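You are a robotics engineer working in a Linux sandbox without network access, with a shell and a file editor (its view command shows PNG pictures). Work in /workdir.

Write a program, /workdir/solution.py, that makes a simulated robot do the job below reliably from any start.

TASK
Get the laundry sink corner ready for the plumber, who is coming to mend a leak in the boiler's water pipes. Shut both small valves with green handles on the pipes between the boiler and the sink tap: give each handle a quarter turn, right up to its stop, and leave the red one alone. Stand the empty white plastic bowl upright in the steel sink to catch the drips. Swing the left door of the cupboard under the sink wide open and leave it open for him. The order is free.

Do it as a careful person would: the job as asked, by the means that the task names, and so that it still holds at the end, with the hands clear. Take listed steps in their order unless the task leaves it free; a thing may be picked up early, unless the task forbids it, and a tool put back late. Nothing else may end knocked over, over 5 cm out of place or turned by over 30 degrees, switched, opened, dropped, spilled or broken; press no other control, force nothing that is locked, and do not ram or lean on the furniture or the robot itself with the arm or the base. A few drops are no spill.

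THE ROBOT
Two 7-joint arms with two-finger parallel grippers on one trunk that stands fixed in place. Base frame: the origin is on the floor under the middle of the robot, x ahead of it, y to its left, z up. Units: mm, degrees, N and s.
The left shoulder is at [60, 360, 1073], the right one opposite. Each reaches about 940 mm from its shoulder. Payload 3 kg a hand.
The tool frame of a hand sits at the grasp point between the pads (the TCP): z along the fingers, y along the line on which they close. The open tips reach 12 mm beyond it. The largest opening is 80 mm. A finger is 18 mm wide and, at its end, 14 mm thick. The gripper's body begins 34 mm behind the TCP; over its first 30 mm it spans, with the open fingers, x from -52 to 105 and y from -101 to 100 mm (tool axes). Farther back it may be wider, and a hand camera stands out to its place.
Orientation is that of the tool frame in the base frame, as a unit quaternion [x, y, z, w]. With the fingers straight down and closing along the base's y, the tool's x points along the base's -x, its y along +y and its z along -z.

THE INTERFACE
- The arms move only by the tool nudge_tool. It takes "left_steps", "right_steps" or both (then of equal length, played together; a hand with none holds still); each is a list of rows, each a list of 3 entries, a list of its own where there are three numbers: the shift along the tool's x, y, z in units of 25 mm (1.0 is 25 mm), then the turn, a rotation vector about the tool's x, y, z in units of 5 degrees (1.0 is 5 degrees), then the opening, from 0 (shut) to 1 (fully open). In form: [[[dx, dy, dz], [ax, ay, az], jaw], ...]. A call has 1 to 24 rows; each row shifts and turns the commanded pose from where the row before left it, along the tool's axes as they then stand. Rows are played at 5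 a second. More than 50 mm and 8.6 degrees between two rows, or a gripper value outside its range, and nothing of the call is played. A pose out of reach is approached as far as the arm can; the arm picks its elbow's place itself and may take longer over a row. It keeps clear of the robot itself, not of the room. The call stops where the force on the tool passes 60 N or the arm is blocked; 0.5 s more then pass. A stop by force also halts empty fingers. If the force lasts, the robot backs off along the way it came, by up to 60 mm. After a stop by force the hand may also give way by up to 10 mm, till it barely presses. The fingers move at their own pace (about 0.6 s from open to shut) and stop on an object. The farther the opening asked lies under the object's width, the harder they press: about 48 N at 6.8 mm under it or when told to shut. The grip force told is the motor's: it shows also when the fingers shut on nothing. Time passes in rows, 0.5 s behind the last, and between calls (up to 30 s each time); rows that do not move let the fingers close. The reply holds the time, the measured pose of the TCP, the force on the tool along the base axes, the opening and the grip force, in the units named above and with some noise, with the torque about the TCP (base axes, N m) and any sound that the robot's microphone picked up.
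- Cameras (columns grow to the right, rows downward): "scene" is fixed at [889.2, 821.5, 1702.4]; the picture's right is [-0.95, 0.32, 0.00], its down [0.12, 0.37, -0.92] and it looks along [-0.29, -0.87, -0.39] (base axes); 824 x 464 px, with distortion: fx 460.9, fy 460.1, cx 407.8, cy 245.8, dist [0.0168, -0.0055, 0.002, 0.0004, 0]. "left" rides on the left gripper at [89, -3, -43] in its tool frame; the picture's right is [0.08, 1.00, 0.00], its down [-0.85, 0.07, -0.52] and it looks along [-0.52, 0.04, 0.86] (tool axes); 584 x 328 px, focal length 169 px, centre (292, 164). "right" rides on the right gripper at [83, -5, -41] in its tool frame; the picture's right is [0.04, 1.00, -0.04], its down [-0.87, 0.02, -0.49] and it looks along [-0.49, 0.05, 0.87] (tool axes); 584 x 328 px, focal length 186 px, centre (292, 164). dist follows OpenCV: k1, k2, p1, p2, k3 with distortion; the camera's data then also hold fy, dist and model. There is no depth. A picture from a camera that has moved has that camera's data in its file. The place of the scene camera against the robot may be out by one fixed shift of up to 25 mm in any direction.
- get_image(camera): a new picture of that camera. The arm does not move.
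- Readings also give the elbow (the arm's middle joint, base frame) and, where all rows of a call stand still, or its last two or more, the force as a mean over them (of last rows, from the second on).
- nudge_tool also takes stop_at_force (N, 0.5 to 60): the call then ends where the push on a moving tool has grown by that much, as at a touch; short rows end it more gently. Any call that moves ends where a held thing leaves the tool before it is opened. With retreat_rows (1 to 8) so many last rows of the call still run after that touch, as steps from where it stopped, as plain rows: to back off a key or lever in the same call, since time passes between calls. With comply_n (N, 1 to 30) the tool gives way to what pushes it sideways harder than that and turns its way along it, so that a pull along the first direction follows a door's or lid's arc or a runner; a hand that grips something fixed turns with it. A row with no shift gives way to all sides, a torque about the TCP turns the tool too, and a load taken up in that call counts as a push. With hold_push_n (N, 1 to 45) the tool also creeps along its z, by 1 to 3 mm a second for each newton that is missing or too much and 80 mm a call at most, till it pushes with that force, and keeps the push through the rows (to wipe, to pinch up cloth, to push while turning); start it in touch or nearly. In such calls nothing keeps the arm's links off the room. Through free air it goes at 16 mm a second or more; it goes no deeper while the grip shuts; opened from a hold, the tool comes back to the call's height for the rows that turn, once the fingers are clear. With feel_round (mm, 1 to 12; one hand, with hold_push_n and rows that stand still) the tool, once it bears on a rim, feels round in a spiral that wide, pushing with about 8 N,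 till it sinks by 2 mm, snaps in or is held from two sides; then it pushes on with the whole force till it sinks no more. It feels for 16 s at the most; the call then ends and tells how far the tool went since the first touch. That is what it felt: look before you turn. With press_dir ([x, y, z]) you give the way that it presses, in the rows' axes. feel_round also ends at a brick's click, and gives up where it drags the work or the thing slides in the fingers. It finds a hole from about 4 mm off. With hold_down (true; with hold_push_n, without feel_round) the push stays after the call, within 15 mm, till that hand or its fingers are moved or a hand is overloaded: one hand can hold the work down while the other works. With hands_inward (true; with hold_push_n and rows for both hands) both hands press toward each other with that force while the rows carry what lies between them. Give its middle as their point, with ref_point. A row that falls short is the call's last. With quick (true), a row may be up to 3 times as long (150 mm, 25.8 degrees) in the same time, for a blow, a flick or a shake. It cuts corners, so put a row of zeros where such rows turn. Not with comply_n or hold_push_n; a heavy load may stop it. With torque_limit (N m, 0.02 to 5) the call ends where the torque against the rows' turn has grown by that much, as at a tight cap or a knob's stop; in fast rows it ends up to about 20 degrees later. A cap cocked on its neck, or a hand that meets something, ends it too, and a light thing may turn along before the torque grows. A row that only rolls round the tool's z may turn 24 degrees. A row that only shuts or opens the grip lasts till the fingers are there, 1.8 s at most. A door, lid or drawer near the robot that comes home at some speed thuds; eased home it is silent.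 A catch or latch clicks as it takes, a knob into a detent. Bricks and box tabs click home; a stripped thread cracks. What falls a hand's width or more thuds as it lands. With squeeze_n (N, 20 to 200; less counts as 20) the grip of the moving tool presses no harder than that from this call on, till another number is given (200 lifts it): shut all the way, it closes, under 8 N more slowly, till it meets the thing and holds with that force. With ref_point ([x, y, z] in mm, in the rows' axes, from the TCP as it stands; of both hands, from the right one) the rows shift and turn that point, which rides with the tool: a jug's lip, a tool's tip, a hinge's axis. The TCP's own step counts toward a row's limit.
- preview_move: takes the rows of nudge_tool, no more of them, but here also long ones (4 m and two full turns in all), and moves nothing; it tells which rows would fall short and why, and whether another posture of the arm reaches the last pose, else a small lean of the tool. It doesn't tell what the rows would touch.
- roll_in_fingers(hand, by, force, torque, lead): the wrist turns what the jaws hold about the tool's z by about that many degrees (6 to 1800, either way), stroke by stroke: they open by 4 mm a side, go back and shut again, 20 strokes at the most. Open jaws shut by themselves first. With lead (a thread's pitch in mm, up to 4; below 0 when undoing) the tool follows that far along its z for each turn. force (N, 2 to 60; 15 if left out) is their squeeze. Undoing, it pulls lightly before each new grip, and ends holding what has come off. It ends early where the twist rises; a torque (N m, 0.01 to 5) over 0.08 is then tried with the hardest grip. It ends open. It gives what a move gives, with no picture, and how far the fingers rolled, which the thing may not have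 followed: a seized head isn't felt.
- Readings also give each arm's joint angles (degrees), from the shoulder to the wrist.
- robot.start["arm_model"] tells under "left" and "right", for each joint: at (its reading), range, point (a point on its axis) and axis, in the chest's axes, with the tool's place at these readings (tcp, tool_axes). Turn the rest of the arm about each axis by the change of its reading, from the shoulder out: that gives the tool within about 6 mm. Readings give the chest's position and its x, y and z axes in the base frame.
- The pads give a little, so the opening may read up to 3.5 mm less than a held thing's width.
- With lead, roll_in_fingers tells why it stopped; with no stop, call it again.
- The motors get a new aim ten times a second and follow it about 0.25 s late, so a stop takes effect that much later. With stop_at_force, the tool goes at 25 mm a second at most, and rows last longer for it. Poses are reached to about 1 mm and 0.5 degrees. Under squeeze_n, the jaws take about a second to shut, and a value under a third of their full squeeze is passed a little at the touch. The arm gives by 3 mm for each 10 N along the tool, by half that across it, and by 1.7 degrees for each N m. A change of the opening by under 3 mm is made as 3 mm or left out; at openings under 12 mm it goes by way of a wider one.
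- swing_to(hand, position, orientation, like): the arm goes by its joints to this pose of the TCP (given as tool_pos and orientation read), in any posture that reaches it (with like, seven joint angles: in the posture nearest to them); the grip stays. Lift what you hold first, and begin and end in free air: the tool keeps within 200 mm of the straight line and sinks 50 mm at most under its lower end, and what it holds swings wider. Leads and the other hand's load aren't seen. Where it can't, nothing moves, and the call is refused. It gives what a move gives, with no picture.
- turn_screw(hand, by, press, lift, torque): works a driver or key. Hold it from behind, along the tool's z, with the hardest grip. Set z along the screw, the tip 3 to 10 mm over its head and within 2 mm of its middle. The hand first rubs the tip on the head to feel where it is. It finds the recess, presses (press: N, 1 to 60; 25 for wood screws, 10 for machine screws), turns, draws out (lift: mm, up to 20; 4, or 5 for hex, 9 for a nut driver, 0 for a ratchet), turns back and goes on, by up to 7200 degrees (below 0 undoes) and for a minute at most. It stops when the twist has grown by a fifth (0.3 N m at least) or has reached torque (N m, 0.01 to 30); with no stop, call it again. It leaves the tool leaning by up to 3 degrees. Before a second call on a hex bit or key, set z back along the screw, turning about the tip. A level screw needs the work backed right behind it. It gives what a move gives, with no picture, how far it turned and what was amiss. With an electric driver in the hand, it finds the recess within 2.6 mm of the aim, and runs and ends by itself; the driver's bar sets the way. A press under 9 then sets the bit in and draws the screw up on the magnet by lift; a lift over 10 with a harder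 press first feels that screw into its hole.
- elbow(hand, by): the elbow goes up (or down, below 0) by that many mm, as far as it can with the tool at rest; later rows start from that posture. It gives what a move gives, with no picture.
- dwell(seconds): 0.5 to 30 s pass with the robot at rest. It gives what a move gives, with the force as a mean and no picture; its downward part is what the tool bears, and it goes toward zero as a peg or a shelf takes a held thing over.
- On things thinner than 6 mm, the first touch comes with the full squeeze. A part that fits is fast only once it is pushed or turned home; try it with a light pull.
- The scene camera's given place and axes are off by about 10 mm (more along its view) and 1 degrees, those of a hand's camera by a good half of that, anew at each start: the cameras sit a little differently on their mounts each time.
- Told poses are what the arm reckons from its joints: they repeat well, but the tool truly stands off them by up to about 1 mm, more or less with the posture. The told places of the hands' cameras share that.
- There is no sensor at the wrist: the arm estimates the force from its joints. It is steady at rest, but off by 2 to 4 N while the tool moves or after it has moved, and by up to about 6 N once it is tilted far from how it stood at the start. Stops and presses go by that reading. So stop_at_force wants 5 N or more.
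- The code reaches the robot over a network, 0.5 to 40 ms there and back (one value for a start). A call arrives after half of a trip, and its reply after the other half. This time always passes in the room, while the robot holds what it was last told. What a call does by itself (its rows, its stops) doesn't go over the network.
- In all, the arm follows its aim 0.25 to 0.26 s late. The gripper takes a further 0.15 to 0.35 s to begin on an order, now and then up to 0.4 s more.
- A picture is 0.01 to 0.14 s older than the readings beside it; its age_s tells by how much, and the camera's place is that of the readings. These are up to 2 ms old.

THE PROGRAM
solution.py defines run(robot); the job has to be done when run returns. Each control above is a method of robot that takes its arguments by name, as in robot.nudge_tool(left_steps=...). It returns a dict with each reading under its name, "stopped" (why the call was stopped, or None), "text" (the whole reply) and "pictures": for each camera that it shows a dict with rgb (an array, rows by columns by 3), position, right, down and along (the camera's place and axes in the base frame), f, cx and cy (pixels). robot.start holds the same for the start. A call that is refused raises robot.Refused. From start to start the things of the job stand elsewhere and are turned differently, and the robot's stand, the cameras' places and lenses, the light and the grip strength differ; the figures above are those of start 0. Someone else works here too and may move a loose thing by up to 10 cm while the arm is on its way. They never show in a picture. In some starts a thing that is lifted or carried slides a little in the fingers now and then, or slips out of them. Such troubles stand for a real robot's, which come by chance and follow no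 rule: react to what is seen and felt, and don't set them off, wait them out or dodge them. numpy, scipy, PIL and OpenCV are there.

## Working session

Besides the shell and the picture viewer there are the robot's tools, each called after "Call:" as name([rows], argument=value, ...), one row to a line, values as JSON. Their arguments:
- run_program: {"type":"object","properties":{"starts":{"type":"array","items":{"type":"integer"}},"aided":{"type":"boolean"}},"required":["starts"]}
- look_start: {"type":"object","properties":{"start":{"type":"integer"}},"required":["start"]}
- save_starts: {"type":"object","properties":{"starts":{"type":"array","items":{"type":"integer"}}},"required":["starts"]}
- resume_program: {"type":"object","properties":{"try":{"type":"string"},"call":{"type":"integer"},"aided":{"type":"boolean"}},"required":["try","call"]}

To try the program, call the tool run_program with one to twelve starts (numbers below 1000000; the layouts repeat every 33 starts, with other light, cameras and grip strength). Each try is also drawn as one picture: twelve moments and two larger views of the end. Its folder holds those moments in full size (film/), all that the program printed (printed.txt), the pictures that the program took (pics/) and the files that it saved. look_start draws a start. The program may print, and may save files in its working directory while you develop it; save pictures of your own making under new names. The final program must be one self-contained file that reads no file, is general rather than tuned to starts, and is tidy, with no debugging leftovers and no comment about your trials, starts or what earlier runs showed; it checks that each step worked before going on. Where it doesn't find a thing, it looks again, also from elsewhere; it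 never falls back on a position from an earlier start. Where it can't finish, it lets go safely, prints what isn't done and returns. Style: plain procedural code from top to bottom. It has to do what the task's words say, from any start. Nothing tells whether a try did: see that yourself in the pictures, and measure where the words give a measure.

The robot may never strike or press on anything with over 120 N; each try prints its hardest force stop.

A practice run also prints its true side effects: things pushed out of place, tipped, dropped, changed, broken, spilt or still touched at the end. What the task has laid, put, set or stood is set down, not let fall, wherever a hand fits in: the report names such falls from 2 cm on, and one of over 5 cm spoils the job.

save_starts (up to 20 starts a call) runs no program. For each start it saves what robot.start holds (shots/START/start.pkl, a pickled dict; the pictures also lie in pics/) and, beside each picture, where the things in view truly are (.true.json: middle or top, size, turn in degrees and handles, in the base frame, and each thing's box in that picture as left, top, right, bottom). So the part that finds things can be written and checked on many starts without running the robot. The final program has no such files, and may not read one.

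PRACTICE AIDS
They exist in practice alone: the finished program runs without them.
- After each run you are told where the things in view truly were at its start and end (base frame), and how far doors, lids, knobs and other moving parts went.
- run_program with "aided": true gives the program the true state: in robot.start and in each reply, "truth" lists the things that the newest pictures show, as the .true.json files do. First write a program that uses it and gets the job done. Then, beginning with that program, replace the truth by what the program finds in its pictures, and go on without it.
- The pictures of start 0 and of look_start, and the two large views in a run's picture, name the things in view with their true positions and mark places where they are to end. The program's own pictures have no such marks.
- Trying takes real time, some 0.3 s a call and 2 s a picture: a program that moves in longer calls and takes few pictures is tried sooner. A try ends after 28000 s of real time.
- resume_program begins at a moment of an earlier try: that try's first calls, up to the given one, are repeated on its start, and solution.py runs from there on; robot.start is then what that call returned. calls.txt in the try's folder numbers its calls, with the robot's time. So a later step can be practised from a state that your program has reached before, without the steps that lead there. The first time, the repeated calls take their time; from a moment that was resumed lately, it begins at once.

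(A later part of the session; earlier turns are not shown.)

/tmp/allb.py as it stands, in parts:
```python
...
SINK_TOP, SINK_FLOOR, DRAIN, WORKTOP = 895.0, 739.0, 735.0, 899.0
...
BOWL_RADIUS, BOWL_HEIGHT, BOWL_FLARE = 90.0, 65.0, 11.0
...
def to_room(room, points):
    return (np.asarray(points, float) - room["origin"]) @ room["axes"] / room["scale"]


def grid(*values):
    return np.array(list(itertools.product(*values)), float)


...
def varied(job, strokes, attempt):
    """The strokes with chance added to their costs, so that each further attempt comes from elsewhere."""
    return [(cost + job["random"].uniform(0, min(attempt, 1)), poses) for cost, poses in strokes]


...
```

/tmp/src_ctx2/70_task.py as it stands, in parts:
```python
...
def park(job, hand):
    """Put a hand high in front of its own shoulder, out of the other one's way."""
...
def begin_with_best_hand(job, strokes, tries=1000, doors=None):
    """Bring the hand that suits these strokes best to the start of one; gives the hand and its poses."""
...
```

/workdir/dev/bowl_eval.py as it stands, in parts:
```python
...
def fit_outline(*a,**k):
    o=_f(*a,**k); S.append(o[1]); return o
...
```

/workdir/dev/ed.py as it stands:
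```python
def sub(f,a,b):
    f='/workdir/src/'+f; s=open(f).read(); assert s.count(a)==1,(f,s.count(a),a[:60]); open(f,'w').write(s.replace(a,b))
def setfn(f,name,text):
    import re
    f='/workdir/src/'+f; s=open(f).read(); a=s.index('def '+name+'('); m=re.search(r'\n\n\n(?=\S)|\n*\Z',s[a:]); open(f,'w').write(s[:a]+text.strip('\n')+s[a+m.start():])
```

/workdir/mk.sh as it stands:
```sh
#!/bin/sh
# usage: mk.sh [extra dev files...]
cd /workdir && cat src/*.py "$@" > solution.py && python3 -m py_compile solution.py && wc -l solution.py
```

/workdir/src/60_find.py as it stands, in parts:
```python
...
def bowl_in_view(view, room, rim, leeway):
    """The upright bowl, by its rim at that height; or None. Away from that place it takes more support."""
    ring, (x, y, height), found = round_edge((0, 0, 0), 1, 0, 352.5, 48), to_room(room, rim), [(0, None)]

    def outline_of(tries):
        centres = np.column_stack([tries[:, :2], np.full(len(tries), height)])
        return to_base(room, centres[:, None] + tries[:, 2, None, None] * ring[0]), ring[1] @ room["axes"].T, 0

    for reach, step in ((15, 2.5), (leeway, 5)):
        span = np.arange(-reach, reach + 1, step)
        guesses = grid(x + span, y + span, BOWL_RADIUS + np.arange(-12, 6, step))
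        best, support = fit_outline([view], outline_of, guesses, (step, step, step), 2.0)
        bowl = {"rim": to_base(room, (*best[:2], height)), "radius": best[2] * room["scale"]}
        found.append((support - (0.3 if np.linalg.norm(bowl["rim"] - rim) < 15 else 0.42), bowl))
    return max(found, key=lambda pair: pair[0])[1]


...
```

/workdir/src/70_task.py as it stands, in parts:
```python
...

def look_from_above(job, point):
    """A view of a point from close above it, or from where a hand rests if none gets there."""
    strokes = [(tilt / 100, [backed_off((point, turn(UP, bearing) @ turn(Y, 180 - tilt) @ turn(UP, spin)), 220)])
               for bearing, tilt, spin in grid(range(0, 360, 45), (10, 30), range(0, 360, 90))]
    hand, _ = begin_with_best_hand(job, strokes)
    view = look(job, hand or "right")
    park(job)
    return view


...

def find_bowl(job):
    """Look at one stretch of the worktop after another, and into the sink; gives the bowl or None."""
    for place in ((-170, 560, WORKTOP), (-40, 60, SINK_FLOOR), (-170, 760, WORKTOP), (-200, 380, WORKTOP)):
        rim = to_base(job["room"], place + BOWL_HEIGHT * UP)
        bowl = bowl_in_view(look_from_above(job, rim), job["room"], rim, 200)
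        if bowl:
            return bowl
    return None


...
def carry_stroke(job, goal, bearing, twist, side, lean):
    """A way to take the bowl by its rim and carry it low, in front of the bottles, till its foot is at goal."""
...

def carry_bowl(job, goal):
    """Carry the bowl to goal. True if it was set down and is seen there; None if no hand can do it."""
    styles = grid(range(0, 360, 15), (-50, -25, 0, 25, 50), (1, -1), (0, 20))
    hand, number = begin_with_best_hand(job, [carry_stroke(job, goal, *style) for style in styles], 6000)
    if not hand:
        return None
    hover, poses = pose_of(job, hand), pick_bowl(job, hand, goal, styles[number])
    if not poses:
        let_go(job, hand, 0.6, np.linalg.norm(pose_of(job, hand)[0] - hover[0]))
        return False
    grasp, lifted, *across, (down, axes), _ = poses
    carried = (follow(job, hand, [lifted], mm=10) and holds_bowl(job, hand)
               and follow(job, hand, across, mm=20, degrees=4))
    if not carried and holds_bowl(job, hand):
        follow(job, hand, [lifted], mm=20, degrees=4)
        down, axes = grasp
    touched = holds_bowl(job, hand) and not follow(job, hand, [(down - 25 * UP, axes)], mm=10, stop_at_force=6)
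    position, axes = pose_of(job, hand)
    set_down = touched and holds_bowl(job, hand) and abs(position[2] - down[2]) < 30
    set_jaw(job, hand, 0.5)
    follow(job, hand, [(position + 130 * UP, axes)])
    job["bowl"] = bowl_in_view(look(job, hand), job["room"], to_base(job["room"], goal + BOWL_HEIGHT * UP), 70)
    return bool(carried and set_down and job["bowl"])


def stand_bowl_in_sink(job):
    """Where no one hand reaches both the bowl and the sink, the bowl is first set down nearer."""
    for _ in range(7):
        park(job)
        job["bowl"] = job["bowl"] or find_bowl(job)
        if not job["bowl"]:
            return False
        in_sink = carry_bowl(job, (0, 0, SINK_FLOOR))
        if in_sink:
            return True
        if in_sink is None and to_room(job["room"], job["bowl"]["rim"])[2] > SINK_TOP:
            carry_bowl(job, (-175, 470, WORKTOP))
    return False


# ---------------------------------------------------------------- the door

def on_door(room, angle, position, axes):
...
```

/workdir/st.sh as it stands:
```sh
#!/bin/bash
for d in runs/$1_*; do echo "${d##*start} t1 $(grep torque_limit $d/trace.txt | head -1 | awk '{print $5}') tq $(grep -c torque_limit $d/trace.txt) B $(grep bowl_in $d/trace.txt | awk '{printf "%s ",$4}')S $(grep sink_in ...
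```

```bash
cd /workdir && cat > /tmp/e.py <<'EOF'
exec(open('dev/ed.py').read())
sub('60_find.py','''    for reach, step in ((15, 2.5), (leeway, 5)):
        span = np.arange(-reach, reach + 1, step)
        guesses = grid(x + span, y + span, BOWL_RADIUS + np.arange(-12, 6, step))
        best, support = fit_outline([view], outline_of, guesses, (step, step, step), 2.0)
''','''    for reach, step, sizes in ((15, 2.5, (-9, -6, -3, 0, 3)), (leeway, 5, (-3, 3))):
        span = np.arange(-reach, reach + 1, step)
        guesses = grid(x + span, y + span, np.add(BOWL_RADIUS, sizes))
        best, support = fit_outline([view], outline_of, guesses, (step, step, 0.8 * step), 2.0)
''')
setfn('70_task.py','stand_bowl_in_sink','''
def stand_bowl_in_sink(job):
    """Where no one hand reaches both the bowl and the sink, the bowl is first set down nearer."""
    for attempt in range(8):
        park(job)
        job["bowl"] = job["bowl"] or find_bowl(job, attempt // 2)
        if not job["bowl"]:
            return False
        in_sink = carry_bowl(job, (0, 0, SINK_FLOOR), attempt // 2)
        if in_sink:
            return True
        if in_sink is None:
            on_worktop = to_room(job["room"], job["bowl"]["rim"])[2] > SINK_TOP
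            if not on_worktop or carry_bowl(job, (-175, 470, WORKTOP), attempt // 2) is None:
                job["bowl"] = None
    return False
''')
sub('70_task.py','def carry_bowl(job, goal):','def carry_bowl(job, goal, attempt):')
sub('70_task.py','''    hand, number = begin_with_best_hand(job, [carry_stroke(job, goal, *style) for style in styles], 6000)
''','''    strokes = varied(job, [carry_stroke(job, goal, *style) for style in styles], attempt)
    hand, number = begin_with_best_hand(job, strokes, 6000)
''')
sub('70_task.py','def find_bowl(job):','def find_bowl(job, attempt):')
sub('70_task.py','look_from_above(job, rim), job','look_from_above(job, rim, attempt), job')
sub('70_task.py','def look_from_above(job, point):','def look_from_above(job, point, attempt=0):')
sub('70_task.py','''    hand, _ = begin_with_best_hand(job, strokes)
''','''    hand, _ = begin_with_best_hand(job, varied(job, strokes, attempt))
''')
EOF
python3 /tmp/e.py; python3 dev/bowl_eval.py | grep -v 021_
```

```text
270 max cpu 0.2
200 61 [0.48 0.52 0.68 0.75] radius [76. 82. 90. 94. 95.]
120 140 [0.46 0.6  0.71 0.76] radius [76. 83. 89. 96. 98.]
70 58 [0.44 0.58 0.66 0.7 ] radius [ 80.   81.   88.   94.3 102. ]
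017_start2 73 70 0.32 0.15 0.32 None None None None
020_start157 54 70 0.57 0.58 0.57 95 91 5.5 1.1
024_start216 55 120 0.61 0.66 0.61 84 86 6.0 2.4
025_start3302 58 70 0.22 0.14 0.22 None None None None
025_start3303 95 120 0.0 0.0 0.0 None None None None
025_start3320 70 70 0.62 0.63 0.62 84 80 4.7 8.7
028_start3303 55 120 0.43 0.71 0.43 81 77 150.7 4.7
028_start3331 52 120 0.8 0.81 0.8 90 93 3.1 5.6
```

```bash
cd /workdir && ./mk.sh dev/trace.py
```

```text
1067 solution.py
```

Call:
run_program(starts=[33024,33003,33031,33006,33018,33026,33000,33008,33012,33017,33028,33004])

```text
start 33024: the program ran to its end; ended at 190 s after 126 calls; force stops 0; side effects: none; picture: runs/029_start33024/film.png
truly, at the start (base frame, mm): green filling valve middle [544.0, -794.0, 1388.0], turned to 90.0 degrees (shut 0.0, open 90.0); boiler cold inlet valve middle [487.0, -829.0, 1425.0], turned to 90.0 degrees (shut 0.0, open 90.0); white plastic bowl middle [863.0, -17.0, 958.0], turned 170.0 degrees; sink top [461.0, -622.0, 756.0], turned 133.0 degrees; left laundry sink door middle [395.0, -337.0, 497.0], turned to 0.0 degrees (shut 0.0, open 105.0)
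truly, at the end (base frame, mm): green filling valve middle [544.0, -794.0, 1388.0], turned to -0.0 degrees (shut 0.0, open 90.0); boiler cold inlet valve middle [487.0, -829.0, 1425.0], turned to -0.0 degrees (shut 0.0, open 90.0); white plastic bowl middle [463.0, -613.0, 795.0], turned 178.0 degrees; sink top [461.0, -622.0, 756.0], turned 133.0 degrees; left laundry sink door middle [417.0, -79.0, 497.0], turned to 101.3 degrees (shut 0.0, open 105.0)
truly, parts that move: green filling valve turns from 0 (shut) to 90 (open) degrees: 90 at the start, -0 to 90 on the way, -0 at the end; boiler cold inlet valve turns from 0 (shut) to 90 (open) degrees: 90 at the start, -0 to 90 on the way, -0 at the end; left laundry sink door turns from 0 (shut) to 105 (open) degrees: 0 at the start, 0 to 101.3 on the way, 101.3 at the end; heating flow valve turns from 0 (shut) to 90 (open) degrees: 90 at the start, 90 to 90 on the way, 90 at the end; swan neck spout turns from -40 (shut) to 40 (open) degrees: 0 at the start, 0 to 0 on the way, 0 at the end; wall soap dispenser lid turns from 0 (shut) to 70 (open) degrees: -0 at the start, -0 to -0 on the way, -0 at the end; hot tap turns from 0 (shut) to 80 (open) degrees: 0 at the start, 0 to 0 on the way, 0 at the end; soap dispenser button slides from 0 (shut) to 11 (open) mm: -0 at the start, -0 to -0 on the way, -0 at the end

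start 33003: the program ran to its end; ended at 222 s after 142 calls; force stops 0; side effects: none; picture: runs/029_start33003/film.png
truly, at the start (base frame, mm): green filling valve middle [625.0, -739.0, 1394.0], turned to 90.0 degrees (shut 0.0, open 90.0); boiler cold inlet valve middle [573.0, -780.0, 1431.0], turned to 90.0 degrees (shut 0.0, open 90.0); white plastic bowl middle [885.0, 98.0, 960.0], turned -46.0 degrees; sink top [519.0, -577.0, 757.0], turned 140.0 degrees; left laundry sink door middle [416.0, -301.0, 496.0], turned to 0.0 degrees (shut 0.0, open 105.0)
truly, at the end (base frame, mm): green filling valve middle [625.0, -739.0, 1394.0], turned to -0.0 degrees (shut 0.0, open 90.0); boiler cold inlet valve middle [573.0, -780.0, 1431.0], turned to -0.0 degrees (shut 0.0, open 90.0); white plastic bowl middle [516.0, -558.0, 794.0], turned -34.0 degrees; sink top [519.0, -577.0, 757.0], turned 140.0 degrees; left laundry sink door middle [400.0, -43.0, 496.0], turned to 99.8 degrees (shut 0.0, open 105.0)
truly, parts that move: green filling valve turns from 0 (shut) to 90 (open) degrees: 90 at the start, -0 to 90 on the way, -0 at the end; boiler cold inlet valve turns from 0 (shut) to 90 (open) degrees: 90 at the start, -0 to 90 on the way, -0 at the end; left laundry sink door turns from 0 (shut) to 105 (open) degrees: 0 at the start, 0 to 99.8 on the way, 99.8 at the end; heating flow valve turns from 0 (shut) to 90 (open) degrees: 90 at the start, 90 to 90 on the way, 90 at the end; swan neck spout turns from -40 (shut) to 40 (open) degrees: 0 at the start, 0 to 0 on the way, 0 at the end; wall soap dispenser lid turns from 0 (shut) to 70 (open) degrees: -0 at the start, -0 to -0 on the way, -0 at the end; hot tap turns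 from 0 (shut) to 80 (open) degrees: 0 at the start, 0 to 0 on the way, 0 at the end; soap dispenser button slides from 0 (shut) to 11 (open) mm: -0 at the start, -0 to -0 on the way, -0 at the end

start 33031: the program ran to its end; ended at 170 s after 110 calls; force stops 0; side effects: none; picture: runs/029_start33031/film.png
truly, at the start (base frame, mm): green filling valve middle [581.0, -636.0, 1253.0], turned to 90.0 degrees (shut 0.0, open 90.0); boiler cold inlet valve middle [533.0, -673.0, 1286.0], turned to 90.0 degrees (shut 0.0, open 90.0); white plastic bowl middle [723.0, -38.0, 865.0], turned -167.0 degrees; sink top [487.0, -490.0, 682.0], turned 140.0 degrees; left laundry sink door middle [397.0, -242.0, 448.0], turned to 0.0 degrees (shut 0.0, open 105.0); boiler control flap middle [470.0, -551.0, 1689.0], turned to 0.0 degrees (shut 0.0, open 150.0); heating flow valve middle [654.0, -673.0, 1307.0], turned to 90.0 degrees (shut 0.0, open 90.0); boiler cord middle [356.0, -769.0, 1212.0]
truly, at the end (base frame, mm): green filling valve middle [581.0, -636.0, 1253.0], turned to -0.0 degrees (shut 0.0, open 90.0); boiler cold inlet valve middle [533.0, -673.0, 1286.0], turned to -0.0 degrees (shut 0.0, open 90.0); white plastic bowl middle [487.0, -496.0, 717.0], turned -173.0 degrees; sink top [487.0, -490.0, 682.0], turned 140.0 degrees; left laundry sink door middle [389.0, -8.0, 448.0], turned to 101.9 degrees (shut 0.0, open 105.0); boiler control flap middle [470.0, -551.0, 1689.0], turned to 0.0 degrees (shut 0.0, open 150.0); boiler cord middle [356.0, -769.0, 1212.0]; heating flow valve middle [654.0, -673.0, 1307.0], turned to 90.0 degrees (shut 0.0, open 90.0)
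truly, parts that move: green filling valve turns from 0 (shut) to 90 (open) degrees: 90 at the start, 0 to 90 on the way, -0 at the end; boiler cold inlet valve turns from 0 (shut) to 90 (open) degrees: 90 at the start, -0 to 90 on the way, -0 at the end; left laundry sink door turns from 0 (shut) to 105 (open) degrees: 0 at the start, 0 to 101.9 on the way, 101.9 at the end; boiler control flap turns from 0 (shut) to 150 (open) degrees: 0 at the start, 0 to 0 on the way, 0 at the end; heating flow valve turns from 0 (shut) to 90 (open) degrees: 90 at the start, 90 to 90 on the way, 90 at the end; swan neck spout turns from -40 (shut) to 40 (open) degrees: 0 at the start, 0 to 0 on the way, 0 at the end; wall soap dispenser lid turns from 0 (shut) to 70 (open) degrees: -0 at the start, -0 to -0 on the way, -0 at the end; hot tap turns from 0 (shut) to 80 (open) degrees: 0 at the start, 0 to 0 on the way, 0 at the end
84 nudge !!SHORT time: 118.6

start 33006: the program ran to its end; ended at 182 s after 118 calls; force stops 0; side effects: none; picture: runs/029_start33006/film.png
truly, at the start (base frame, mm): green filling valve middle [574.0, -759.0, 1402.0], turned to 90.0 degrees (shut 0.0, open 90.0); boiler cold inlet valve middle [519.0, -797.0, 1439.0], turned to 90.0 degrees (shut 0.0, open 90.0); white plastic bowl middle [785.0, 29.0, 967.0], turned -114.0 degrees; sink top [480.0, -589.0, 762.0], turned 136.0 degrees; left laundry sink door middle [397.0, -305.0, 499.0], turned to 0.0 degrees (shut 0.0, open 105.0)
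truly, at the end (base frame, mm): green filling valve middle [574.0, -759.0, 1402.0], turned to -0.0 degrees (shut 0.0, open 90.0); boiler cold inlet valve middle [519.0, -797.0, 1439.0], turned to -0.0 degrees (shut 0.0, open 90.0); white plastic bowl middle [487.0, -595.0, 801.0], turned -121.0 degrees; sink top [480.0, -589.0, 762.0], turned 136.0 degrees; left laundry sink door middle [399.0, -47.0, 499.0], turned to 99.2 degrees (shut 0.0, open 105.0)
truly, parts that move: green filling valve turns from 0 (shut) to 90 (open) degrees: 90 at the start, -0 to 90 on the way, -0 at the end; boiler cold inlet valve turns from 0 (shut) to 90 (open) degrees: 90 at the start, -0 to 90 on the way, -0 at the end; left laundry sink door turns from 0 (shut) to 105 (open) degrees: 0 at the start, 0 to 99.2 on the way, 99.2 at the end; heating flow valve turns from 0 (shut) to 90 (open) degrees: 90 at the start, 90 to 90 on the way, 90 at the end; swan neck spout turns from -40 (shut) to 40 (open) degrees: 0 at the start, 0 to 0 on the way, 0 at the end; wall soap dispenser lid turns from 0 (shut) to 70 (open) degrees: -0 at the start, -0 to -0 on the way, -0 at the end; hot tap turns from 0 (shut) to 80 (open) degrees: 0 at the start, 0 to 0 on the way, 0 at the end; soap dispenser button slides from 0 (shut) to 11 (open) mm: -0 at the start, -0 to -0 on the way, -0 at the end

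start 33018: the program ran to its end; ended at 168 s after 114 calls; force stops 0; side effects: none; picture: runs/029_start33018/film.png
truly, at the start (base frame, mm): green filling valve middle [596.0, -626.0, 1251.0], turned to 90.0 degrees (shut 0.0, open 90.0); boiler cold inlet valve middle [548.0, -663.0, 1283.0], turned to 90.0 degrees (shut 0.0, open 90.0); white plastic bowl middle [752.0, 68.0, 862.0], turned 154.0 degrees; sink top [503.0, -480.0, 680.0], turned 139.0 degrees; left laundry sink door middle [414.0, -232.0, 445.0], turned to 0.0 degrees (shut 0.0, open 105.0); boiler control flap middle [485.0, -540.0, 1686.0], turned to 0.0 degrees (shut 0.0, open 150.0); boiler cord middle [371.0, -758.0, 1209.0]
truly, at the end (base frame, mm): green filling valve middle [596.0, -626.0, 1251.0], turned to -0.0 degrees (shut 0.0, open 90.0); boiler cold inlet valve middle [548.0, -663.0, 1283.0], turned to -0.0 degrees (shut 0.0, open 90.0); white plastic bowl middle [512.0, -485.0, 714.0], turned 146.0 degrees; sink top [503.0, -480.0, 680.0], turned 139.0 degrees; left laundry sink door middle [404.0, 0.0, 445.0], turned to 100.1 degrees (shut 0.0, open 105.0); boiler control flap middle [485.0, -540.0, 1686.0], turned to 0.0 degrees (shut 0.0, open 150.0); boiler cord middle [371.0, -758.0, 1209.0]; heating flow valve middle [669.0, -663.0, 1304.0], turned to 90.0 degrees (shut 0.0, open 90.0)
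truly, parts that move: green filling valve turns from 0 (shut) to 90 (open) degrees: 90 at the start, -0 to 90 on the way, -0 at the end; boiler cold inlet valve turns from 0 (shut) to 90 (open) degrees: 90 at the start, -0 to 90 on the way, -0 at the end; left laundry sink door turns from 0 (shut) to 105 (open) degrees: 0 at the start, 0 to 100.1 on the way, 100.1 at the end; boiler control flap turns from 0 (shut) to 150 (open) degrees: 0 at the start, 0 to 0 on the way, 0 at the end; heating flow valve turns from 0 (shut) to 90 (open) degrees: 90 at the start, 90 to 90 on the way, 90 at the end; swan neck spout turns from -40 (shut) to 40 (open) degrees: 0 at the start, 0 to 0 on the way, 0 at the end; wall soap dispenser lid turns from 0 (shut) to 70 (open) degrees: -0 at the start, -0 to -0 on the way, -0 at the end; hot tap turns from 0 (shut) to 80 (open) degrees: 0 at the start, 0 to 0 on the way, 0 at the end

start 33026: the program ran to its end; ended at 227 s after 171 calls; force stops 0; side effects: none; picture: runs/029_start33026/film.png
truly, at the start (base frame, mm): green filling valve middle [840.0, -592.0, 1245.0], turned to 90.0 degrees (shut 0.0, open 90.0); boiler cold inlet valve middle [822.0, -649.0, 1278.0], turned to 90.0 degrees (shut 0.0, open 90.0); white plastic bowl middle [546.0, -39.0, 860.0], turned 49.0 degrees; sink top [680.0, -527.0, 679.0], turned 175.0 degrees; left laundry sink door middle [466.0, -378.0, 446.0], turned to 0.0 degrees (shut 0.0, open 105.0); boiler control flap middle [701.0, -586.0, 1677.0], turned to 0.0 degrees (shut 0.0, open 150.0)
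truly, at the end (base frame, mm): green filling valve middle [840.0, -592.0, 1245.0], turned to -0.0 degrees (shut 0.0, open 90.0); boiler cold inlet valve middle [822.0, -649.0, 1278.0], turned to -0.0 degrees (shut 0.0, open 90.0); white plastic bowl middle [675.0, -528.0, 713.0], turned 52.0 degrees; sink top [680.0, -527.0, 679.0], turned 175.0 degrees; left laundry sink door middle [325.0, -194.0, 446.0], turned to 100.7 degrees (shut 0.0, open 105.0)
truly, parts that move: green filling valve turns from 0 (shut) to 90 (open) degrees: 90 at the start, -0 to 90 on the way, -0 at the end; boiler cold inlet valve turns from 0 (shut) to 90 (open) degrees: 90 at the start, 0 to 90 on the way, -0 at the end; left laundry sink door turns from 0 (shut) to 105 (open) degrees: 0 at the start, 0 to 100.7 on the way, 100.7 at the end; boiler control flap turns from 0 (shut) to 150 (open) degrees: 0 at the start, 0 to 0 on the way, 0 at the end; heating flow valve turns from 0 (shut) to 90 (open) degrees: 90 at the start, 90 to 90 on the way, 90 at the end; swan neck spout turns from -40 (shut) to 40 (open) degrees: 0 at the start, 0 to 0 on the way, 0 at the end; wall soap dispenser lid turns from 0 (shut) to 70 (open) degrees: -0 at the start, -0 to -0 on the way, -0 at the end; hot tap turns from 0 (shut) to 80 (open) degrees: 0 at the start, 0 to 0 on the way, 0 at the end

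start 33000: the program ran to its end; ended at 163 s after 104 calls; force stops 0; side effects: none; picture: runs/029_start33000/film.png
truly, at the start (base frame, mm): green filling valve middle [578.0, -808.0, 1411.0], turned to 90.0 degrees (shut 0.0, open 90.0); boiler cold inlet valve middle [521.0, -843.0, 1448.0], turned to 90.0 degrees (shut 0.0, open 90.0); white plastic bowl middle [872.0, -88.0, 973.0], turned 85.0 degrees; sink top [494.0, -632.0, 769.0], turned 133.0 degrees; left laundry sink door middle [427.0, -344.0, 506.0], turned to 0.0 degrees (shut 0.0, open 105.0)
truly, at the end (base frame, mm): green filling valve middle [578.0, -808.0, 1411.0], turned to -0.0 degrees (shut 0.0, open 90.0); boiler cold inlet valve middle [521.0, -843.0, 1448.0], turned to -0.0 degrees (shut 0.0, open 90.0); white plastic bowl middle [493.0, -620.0, 807.0], turned 90.0 degrees; sink top [494.0, -632.0, 769.0], turned 133.0 degrees; left laundry sink door middle [446.0, -83.0, 506.0], turned to 100.4 degrees (shut 0.0, open 105.0)
truly, parts that move: green filling valve turns from 0 (shut) to 90 (open) degrees: 90 at the start, 0 to 90 on the way, -0 at the end; boiler cold inlet valve turns from 0 (shut) to 90 (open) degrees: 90 at the start, 0 to 90 on the way, -0 at the end; left laundry sink door turns from 0 (shut) to 105 (open) degrees: 0 at the start, 0 to 100.4 on the way, 100.4 at the end; heating flow valve turns from 0 (shut) to 90 (open) degrees: 90 at the start, 90 to 90 on the way, 90 at the end; swan neck spout turns from -40 (shut) to 40 (open) degrees: 0 at the start, 0 to 0 on the way, 0 at the end; wall soap dispenser lid turns from 0 (shut) to 70 (open) degrees: -0 at the start, -0 to -0 on the way, -0 at the end; hot tap turns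 from 0 (shut) to 80 (open) degrees: 0 at the start, 0 to 0 on the way, 0 at the end; soap dispenser button slides from 0 (shut) to 11 (open) mm: -0 at the start, -0 to -0 on the way, -0 at the end

start 33008: the program ran to its end; ended at 164 s after 108 calls; force stops 0; side effects: none; picture: runs/029_start33008/film.png
truly, at the start (base frame, mm): green filling valve middle [599.0, -716.0, 1359.0], turned to 90.0 degrees (shut 0.0, open 90.0); boiler cold inlet valve middle [547.0, -755.0, 1394.0], turned to 90.0 degrees (shut 0.0, open 90.0); white plastic bowl middle [812.0, -4.0, 939.0], turned 141.0 degrees; sink top [504.0, -556.0, 743.0], turned 138.0 degrees; left laundry sink door middle [415.0, -286.0, 490.0], turned to 0.0 degrees (shut 0.0, open 105.0)
truly, at the end (base frame, mm): green filling valve middle [599.0, -716.0, 1359.0], turned to -0.0 degrees (shut 0.0, open 90.0); boiler cold inlet valve middle [547.0, -755.0, 1394.0], turned to -0.0 degrees (shut 0.0, open 90.0); white plastic bowl middle [507.0, -562.0, 779.0], turned 136.0 degrees; sink top [504.0, -556.0, 743.0], turned 138.0 degrees; left laundry sink door middle [413.0, -34.0, 490.0], turned to 101.0 degrees (shut 0.0, open 105.0); boiler cord middle [353.0, -852.0, 1314.0]
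truly, parts that move: green filling valve turns from 0 (shut) to 90 (open) degrees: 90 at the start, -0 to 90 on the way, -0 at the end; boiler cold inlet valve turns from 0 (shut) to 90 (open) degrees: 90 at the start, -0 to 90 on the way, -0 at the end; left laundry sink door turns from 0 (shut) to 105 (open) degrees: 0 at the start, 0 to 101 on the way, 101 at the end; heating flow valve turns from 0 (shut) to 90 (open) degrees: 90 at the start, 90 to 90 on the way, 90 at the end; swan neck spout turns from -40 (shut) to 40 (open) degrees: 0 at the start, 0 to 0 on the way, 0 at the end; wall soap dispenser lid turns from 0 (shut) to 70 (open) degrees: -0 at the start, -0 to -0 on the way, -0 at the end; hot tap turns from 0 (shut) to 80 (open) degrees: 0 at the start, 0 to 0 on the way, 0 at the end; soap dispenser button slides from 0 (shut) to 10 (open) mm: -0 at the start, -0 to -0 on the way, -0 at the end

start 33012: the program ran to its end; ended at 163 s after 104 calls; force stops 0; side effects: none; picture: runs/029_start33012/film.png
truly, at the start (base frame, mm): green filling valve middle [916.0, -240.0, 1358.0], turned to 90.0 degrees (shut 0.0, open 90.0); boiler cold inlet valve middle [896.0, -302.0, 1393.0], turned to 90.0 degrees (shut 0.0, open 90.0); white plastic bowl middle [703.0, 321.0, 937.0], turned -30.0 degrees; sink top [743.0, -166.0, 739.0], turned 174.0 degrees; left laundry sink door middle [512.0, 2.0, 484.0], turned to 0.0 degrees (shut 0.0, open 105.0)
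truly, at the end (base frame, mm): green filling valve middle [916.0, -240.0, 1358.0], turned to -0.0 degrees (shut 0.0, open 90.0); boiler cold inlet valve middle [896.0, -302.0, 1393.0], turned to -0.0 degrees (shut 0.0, open 90.0); white plastic bowl middle [733.0, -167.0, 777.0], turned -57.0 degrees; sink top [743.0, -166.0, 739.0], turned 174.0 degrees; left laundry sink door middle [360.0, 200.0, 484.0], turned to 99.0 degrees (shut 0.0, open 105.0); laundry light switch middle [122.0, -621.0, 1264.0], turned to 10.0 degrees (shut 0.0, open 10.0); pantry light switch middle [122.0, -621.0, 1182.0], turned to 10.0 degrees (shut 0.0, open 10.0)
truly, parts that move: green filling valve turns from 0 (shut) to 90 (open) degrees: 90 at the start, -0 to 90 on the way, -0 at the end; boiler cold inlet valve turns from 0 (shut) to 90 (open) degrees: 90 at the start, -0 to 90 on the way, -0 at the end; left laundry sink door turns from 0 (shut) to 105 (open) degrees: 0 at the start, 0 to 99 on the way, 99 at the end; heating flow valve turns from 0 (shut) to 90 (open) degrees: 90 at the start, 90 to 90 on the way, 90 at the end; swan neck spout turns from -40 (shut) to 40 (open) degrees: 0 at the start, 0 to 0 on the way, 0 at the end; wall soap dispenser lid turns from 0 (shut) to 70 (open) degrees: -0 at the start, -0 to -0 on the way, -0 at the end; hot tap turns from 0 (shut) to 80 (open) degrees: 0 at the start, 0 to 0 on the way, 0 at the end; soap dispenser button slides from 0 (shut) to 10 (open) mm: -0 at the start, -0 to -0 on the way, -0 at the end
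38 swing !!POSTURE

start 33017: the program ran to its end; ended at 237 s after 155 calls; force stops 0; side effects: none; picture: runs/029_start33017/film.png
truly, at the start (base frame, mm): green filling valve middle [599.0, -736.0, 1352.0], turned to 90.0 degrees (shut 0.0, open 90.0); boiler cold inlet valve middle [547.0, -774.0, 1387.0], turned to 90.0 degrees (shut 0.0, open 90.0); white plastic bowl middle [862.0, 72.0, 933.0], turned -45.0 degrees; sink top [505.0, -574.0, 736.0], turned 137.0 degrees; left laundry sink door middle [419.0, -303.0, 483.0], turned to 0.0 degrees (shut 0.0, open 105.0)
truly, at the end (base frame, mm): green filling valve middle [599.0, -736.0, 1352.0], turned to -0.0 degrees (shut 0.0, open 90.0); boiler cold inlet valve middle [547.0, -774.0, 1387.0], turned to -0.0 degrees (shut 0.0, open 90.0); white plastic bowl middle [505.0, -580.0, 774.0], turned -55.0 degrees; sink top [505.0, -574.0, 736.0], turned 137.0 degrees; left laundry sink door middle [416.0, -53.0, 483.0], turned to 99.7 degrees (shut 0.0, open 105.0)
truly, parts that move: green filling valve turns from 0 (shut) to 90 (open) degrees: 90 at the start, -0 to 90 on the way, -0 at the end; boiler cold inlet valve turns from 0 (shut) to 90 (open) degrees: 90 at the start, -0 to 90 on the way, -0 at the end; left laundry sink door turns from 0 (shut) to 105 (open) degrees: 0 at the start, 0 to 99.7 on the way, 99.7 at the end; heating flow valve turns from 0 (shut) to 90 (open) degrees: 90 at the start, 90 to 90 on the way, 90 at the end; swan neck spout turns from -40 (shut) to 40 (open) degrees: 0 at the start, 0 to 0 on the way, 0 at the end; wall soap dispenser lid turns from 0 (shut) to 70 (open) degrees: -0 at the start, -0 to -0 on the way, -0 at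 the end; hot tap turns from 0 (shut) to 80 (open) degrees: 0 at the start, 0 to 0 on the way, 0 at the end; soap dispenser button slides from 0 (shut) to 10 (open) mm: -0 at the start, -0 to -0 on the way, -0 at the end

start 33028: the program ran to its end; ended at 166 s after 103 calls; force stops 0; side effects: none; picture: runs/029_start33028/film.png
truly, at the start (base frame, mm): green filling valve middle [591.0, -786.0, 1412.0], turned to 90.0 degrees (shut 0.0, open 90.0); boiler cold inlet valve middle [535.0, -823.0, 1449.0], turned to 90.0 degrees (shut 0.0, open 90.0); white plastic bowl middle [831.0, -132.0, 978.0], turned -57.0 degrees; sink top [500.0, -614.0, 772.0], turned 135.0 degrees; left laundry sink door middle [422.0, -329.0, 510.0], turned to 0.0 degrees (shut 0.0, open 105.0)
truly, at the end (base frame, mm): green filling valve middle [591.0, -786.0, 1412.0], turned to -0.0 degrees (shut 0.0, open 90.0); boiler cold inlet valve middle [535.0, -823.0, 1449.0], turned to -0.0 degrees (shut 0.0, open 90.0); white plastic bowl middle [488.0, -612.0, 812.0], turned -51.0 degrees; sink top [500.0, -614.0, 772.0], turned 135.0 degrees; left laundry sink door middle [431.0, -69.0, 510.0], turned to 100.2 degrees (shut 0.0, open 105.0)
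truly, parts that move: green filling valve turns from 0 (shut) to 90 (open) degrees: 90 at the start, -0 to 90 on the way, -0 at the end; boiler cold inlet valve turns from 0 (shut) to 90 (open) degrees: 90 at the start, -0 to 90 on the way, -0 at the end; left laundry sink door turns from 0 (shut) to 105 (open) degrees: 0 at the start, 0 to 100.2 on the way, 100.2 at the end; heating flow valve turns from 0 (shut) to 90 (open) degrees: 90 at the start, 90 to 90 on the way, 90 at the end; swan neck spout turns from -40 (shut) to 40 (open) degrees: 0 at the start, 0 to 0 on the way, 0 at the end; wall soap dispenser lid turns from 0 (shut) to 70 (open) degrees: -0 at the start, -0 to -0 on the way, -0 at the end; hot tap turns from 0 (shut) to 80 (open) degrees: 0 at the start, 0 to 0 on the way, 0 at the end; soap dispenser button slides from 0 (shut) to 11 (open) mm: -0 at the start, -0 to -0 on the way, -0 at the end

start 33004: the program ran to its end; ended at 181 s after 114 calls; force stops 0; side effects: none; picture: runs/029_start33004/film.png
truly, at the start (base frame, mm): green filling valve middle [619.0, -664.0, 1347.0], turned to 90.0 degrees (shut 0.0, open 90.0); boiler cold inlet valve middle [570.0, -705.0, 1382.0], turned to 90.0 degrees (shut 0.0, open 90.0); white plastic bowl middle [848.0, 103.0, 928.0], turned -157.0 degrees; sink top [513.0, -510.0, 730.0], turned 142.0 degrees; left laundry sink door middle [406.0, -246.0, 477.0], turned to 0.0 degrees (shut 0.0, open 105.0)
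truly, at the end (base frame, mm): green filling valve middle [619.0, -664.0, 1347.0], turned to -0.0 degrees (shut 0.0, open 90.0); boiler cold inlet valve middle [570.0, -705.0, 1382.0], turned to -0.0 degrees (shut 0.0, open 90.0); white plastic bowl middle [517.0, -521.0, 768.0], turned -160.0 degrees; sink top [513.0, -510.0, 730.0], turned 142.0 degrees; left laundry sink door middle [387.0, 5.0, 477.0], turned to 100.6 degrees (shut 0.0, open 105.0); boiler cord middle [382.0, -815.0, 1302.0]
truly, parts that move: green filling valve turns from 0 (shut) to 90 (open) degrees: 90 at the start, -0 to 90 on the way, -0 at the end; boiler cold inlet valve turns from 0 (shut) to 90 (open) degrees: 90 at the start, -0 to 90 on the way, -0 at the end; left laundry sink door turns from 0 (shut) to 105 (open) degrees: 0 at the start, 0 to 100.6 on the way, 100.6 at the end; heating flow valve turns from 0 (shut) to 90 (open) degrees: 90 at the start, 90 to 90 on the way, 90 at the end; swan neck spout turns from -40 (shut) to 40 (open) degrees: 0 at the start, 0 to 0 on the way, 0 at the end; wall soap dispenser lid turns from 0 (shut) to 70 (open) degrees: -0 at the start, -0 to -0 on the way, -0 at the end; hot tap turns from 0 (shut) to 80 (open) degrees: 0 at the start, 0 to 0 on the way, 0 at the end; soap dispenser button slides from 0 (shut) to 10 (open) mm: -0 at the start, -0 to -0 on the way, -0 at the end
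```

```bash
cd /workdir; ./st.sh 029; grep -B3 -A3 POSTURE runs/029_start33012/trace.txt | cut -c1-170; echo; grep -c . runs/029_start33026/trace.txt; grep "strokes\|REFUSED" runs/029_start33026/trace.txt | grep -v "strokes 3 " | cut -c1-150
```

```text
33000 t1 10.5 tq 2 B .81 .85 .73 .66 S .73 H .74 .77 ref 0 D -/21/.23 99.5/100/.73 
33003 t1 10.9 tq 2 B .56 .78 .74 .67 .80 .72 .74 S .70 H .74 .75 ref 0 D -/21/.15 98.0/100/.80 
33004 t1 12.3 tq 2 B .55 .72 .49 .81 S .70 H .69 .63 ref 0 D -/21/.12 99.8/100/.73 
33006 t1 10.2 tq 2 B .76 .62 .83 .74 .70 S .74 H .62 .59 ref 0 D -/21/.14 97.5/100/.72 
33008 t1 11.2 tq 2 B .82 .83 .76 .65 S .75 H .64 .63 ref 0 D -/21/.11 98.2/100/.66 
33012 t1 11.0 tq 2 B .88 .85 .77 .69 S .70 H .81 .83 ref 0 D -/21/.06 99.5/100/.75 
33017 t1 10.8 tq 2 B .78 .70 .65 .73 .66 .80 .74 .56 .68 S .66 H .65 .62 ref 0 D -/21/.21 101.0/100/.68 
33018 t1 11.2 tq 2 B .77 .74 .71 .64 S .73 H .46 .43 ref 3 D -/21/.07 99.8/100/.71 
33024 t1 10.9 tq 2 B .72 .83 .53 .84 .57 .71 S .71 H .58 .58 ref 0 D -/21/.11 103.0/100/.75 
33026 t1 12.7 tq 2 B .75 .84 .72 .74 S .78 H .76 .75 ref 12 D -/21/.11 41.2/38/.58 101.5/100/.66 
33028 t1 10.8 tq 2 B .82 .75 .54 .65 S .63 H .74 .77 ref 0 D -/21/.15 97.0/100/.72 
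33031 t1 11.6 tq 2 B .86 .83 .68 .70 S .75 H .70 .72 ref 0 D -/21/.12 100.0/100/.77 
  > plan_route 1 cpu 0.00
  > plan_route 1 cpu 0.00
  > plan_route 1 cpu 0.00
38 swing left t 45.4 q [ 56 -45 -43 110 -25  98 -31] F [0 0 0] Tz -0.12 gap 80.1 dq 23 !!POSTURE  
  > plan_route 1 cpu 0.00
  > plan_route 1 cpu 0.00
  > plan_route 1 cpu 0.00

285
  > plan_strokes right strokes 12 ways 154 best ('0.36', 0, 'cost 0.00', 'move 118', [-6, 7, -3, 107, -122, 39, -51]) cpu 0.08
  > plan_strokes right strokes 12 ways 43 best ('1.00', 1, 'cost 0.00', 'move 265', [55, 29, -89, 106, 144, 33, -117]) cpu 0.40
  > plan_strokes right strokes 64 ways 403 best ('0.26', 3, 'cost 0.10', 'move 55', [21, 2, 18, 113, -8, 58, -47]) cpu 0.09
  > plan_strokes left strokes 64 ways 445 best ('0.29', 1, 'cost 0.10', 'move 69', [63, 2, -24, 114, -7, 57, -48]) cpu 0.08
  > plan_strokes right strokes 480 ways 745 best ('0.23', 370, 'cost 0.00', 'move 72', [13, 5, 10, 131, 14, 40, 12]) cpu 1.16
  > plan_strokes left strokes 480 ways 0 best [] cpu 0.00
  > plan_strokes right strokes 160 ways 18 best ('1.21', 113, 'cost 0.74', 'move 141', [17, 41, -11, 157, -141, 69, -189]) cpu 0.72
  > plan_strokes left strokes 160 ways 0 best [] cpu 0.00
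  > plan_strokes right strokes 324 ways 10 best ('2.79', 47, 'cost 0.35', 'move 163', [20, 13, -34, 140, -163, -20, -93]) cpu 1.07
  > plan_strokes left strokes 324 ways 0 best [] cpu 0.00
  > plan_strokes right strokes 324 ways 349 best ('1.09', 301, 'cost 0.00', 'move 108', [51, -20, -94, 163, -108, 14, -155]) cpu 1.34
  > plan_strokes left strokes 324 ways 0 best [] cpu 0.00
109 swing_to right !REFUSED it found no way there; nothing moved [  51.  -20.  -94.  163. -108.   14. -155.]
111 swing_to right !REFUSED it found no way there; nothing moved [  51.  -20.  -94.  163. -108.   14. -155.]
112 swing_to right !REFUSED it found no way there; nothing moved [  51.  -20.  -94.  163. -108.   14. -155.]
112 swing_to right !REFUSED it found no way there; nothing moved [  51.  -20.  -94.  163. -108.   14. -155.]
112 swing_to right !REFUSED it found no way there; nothing moved [  51.  -20.  -94.  163. -108.   14. -155.]
112 swing_to right !REFUSED it found no way there; nothing moved [  51.  -20.  -94.  163. -108.   14. -155.]
113 swing_to right !REFUSED it found no way there; nothing moved [  43.  -24.  -89.  162.  -99.   11. -118.]
115 swing_to right !REFUSED it found no way there; nothing moved [  44.  -24.  -89.  162.  -95.   13. -106.]
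115 swing_to right !REFUSED it found no way there; nothing moved [  43.  -23.  -89.  162.  -96.   12. -111.]
115 swing_to right !REFUSED it found no way there; nothing moved [ 45. -25. -89. 162. -93.  15. -95.]
115 swing_to right !REFUSED it found no way there; nothing moved [  44.  -24.  -89.  162.  -95.   13. -106.]
115 swing_to right !REFUSED it found no way there; nothing moved [  43.  -23.  -89.  162.  -96.   12. -111.]
  > plan_strokes right strokes 324 ways 4 best ('2.02', 56, 'cost 0.35', 'move 168', [-116, -13, 105, 152, -157, -18, 12]) cpu 0.89
  > plan_strokes left strokes 324 ways 1067 best ('0.71', 84, 'cost 0.35', 'move 126', [43, 66, 45, 68, -66, 51, -62]) cpu 1.23
```

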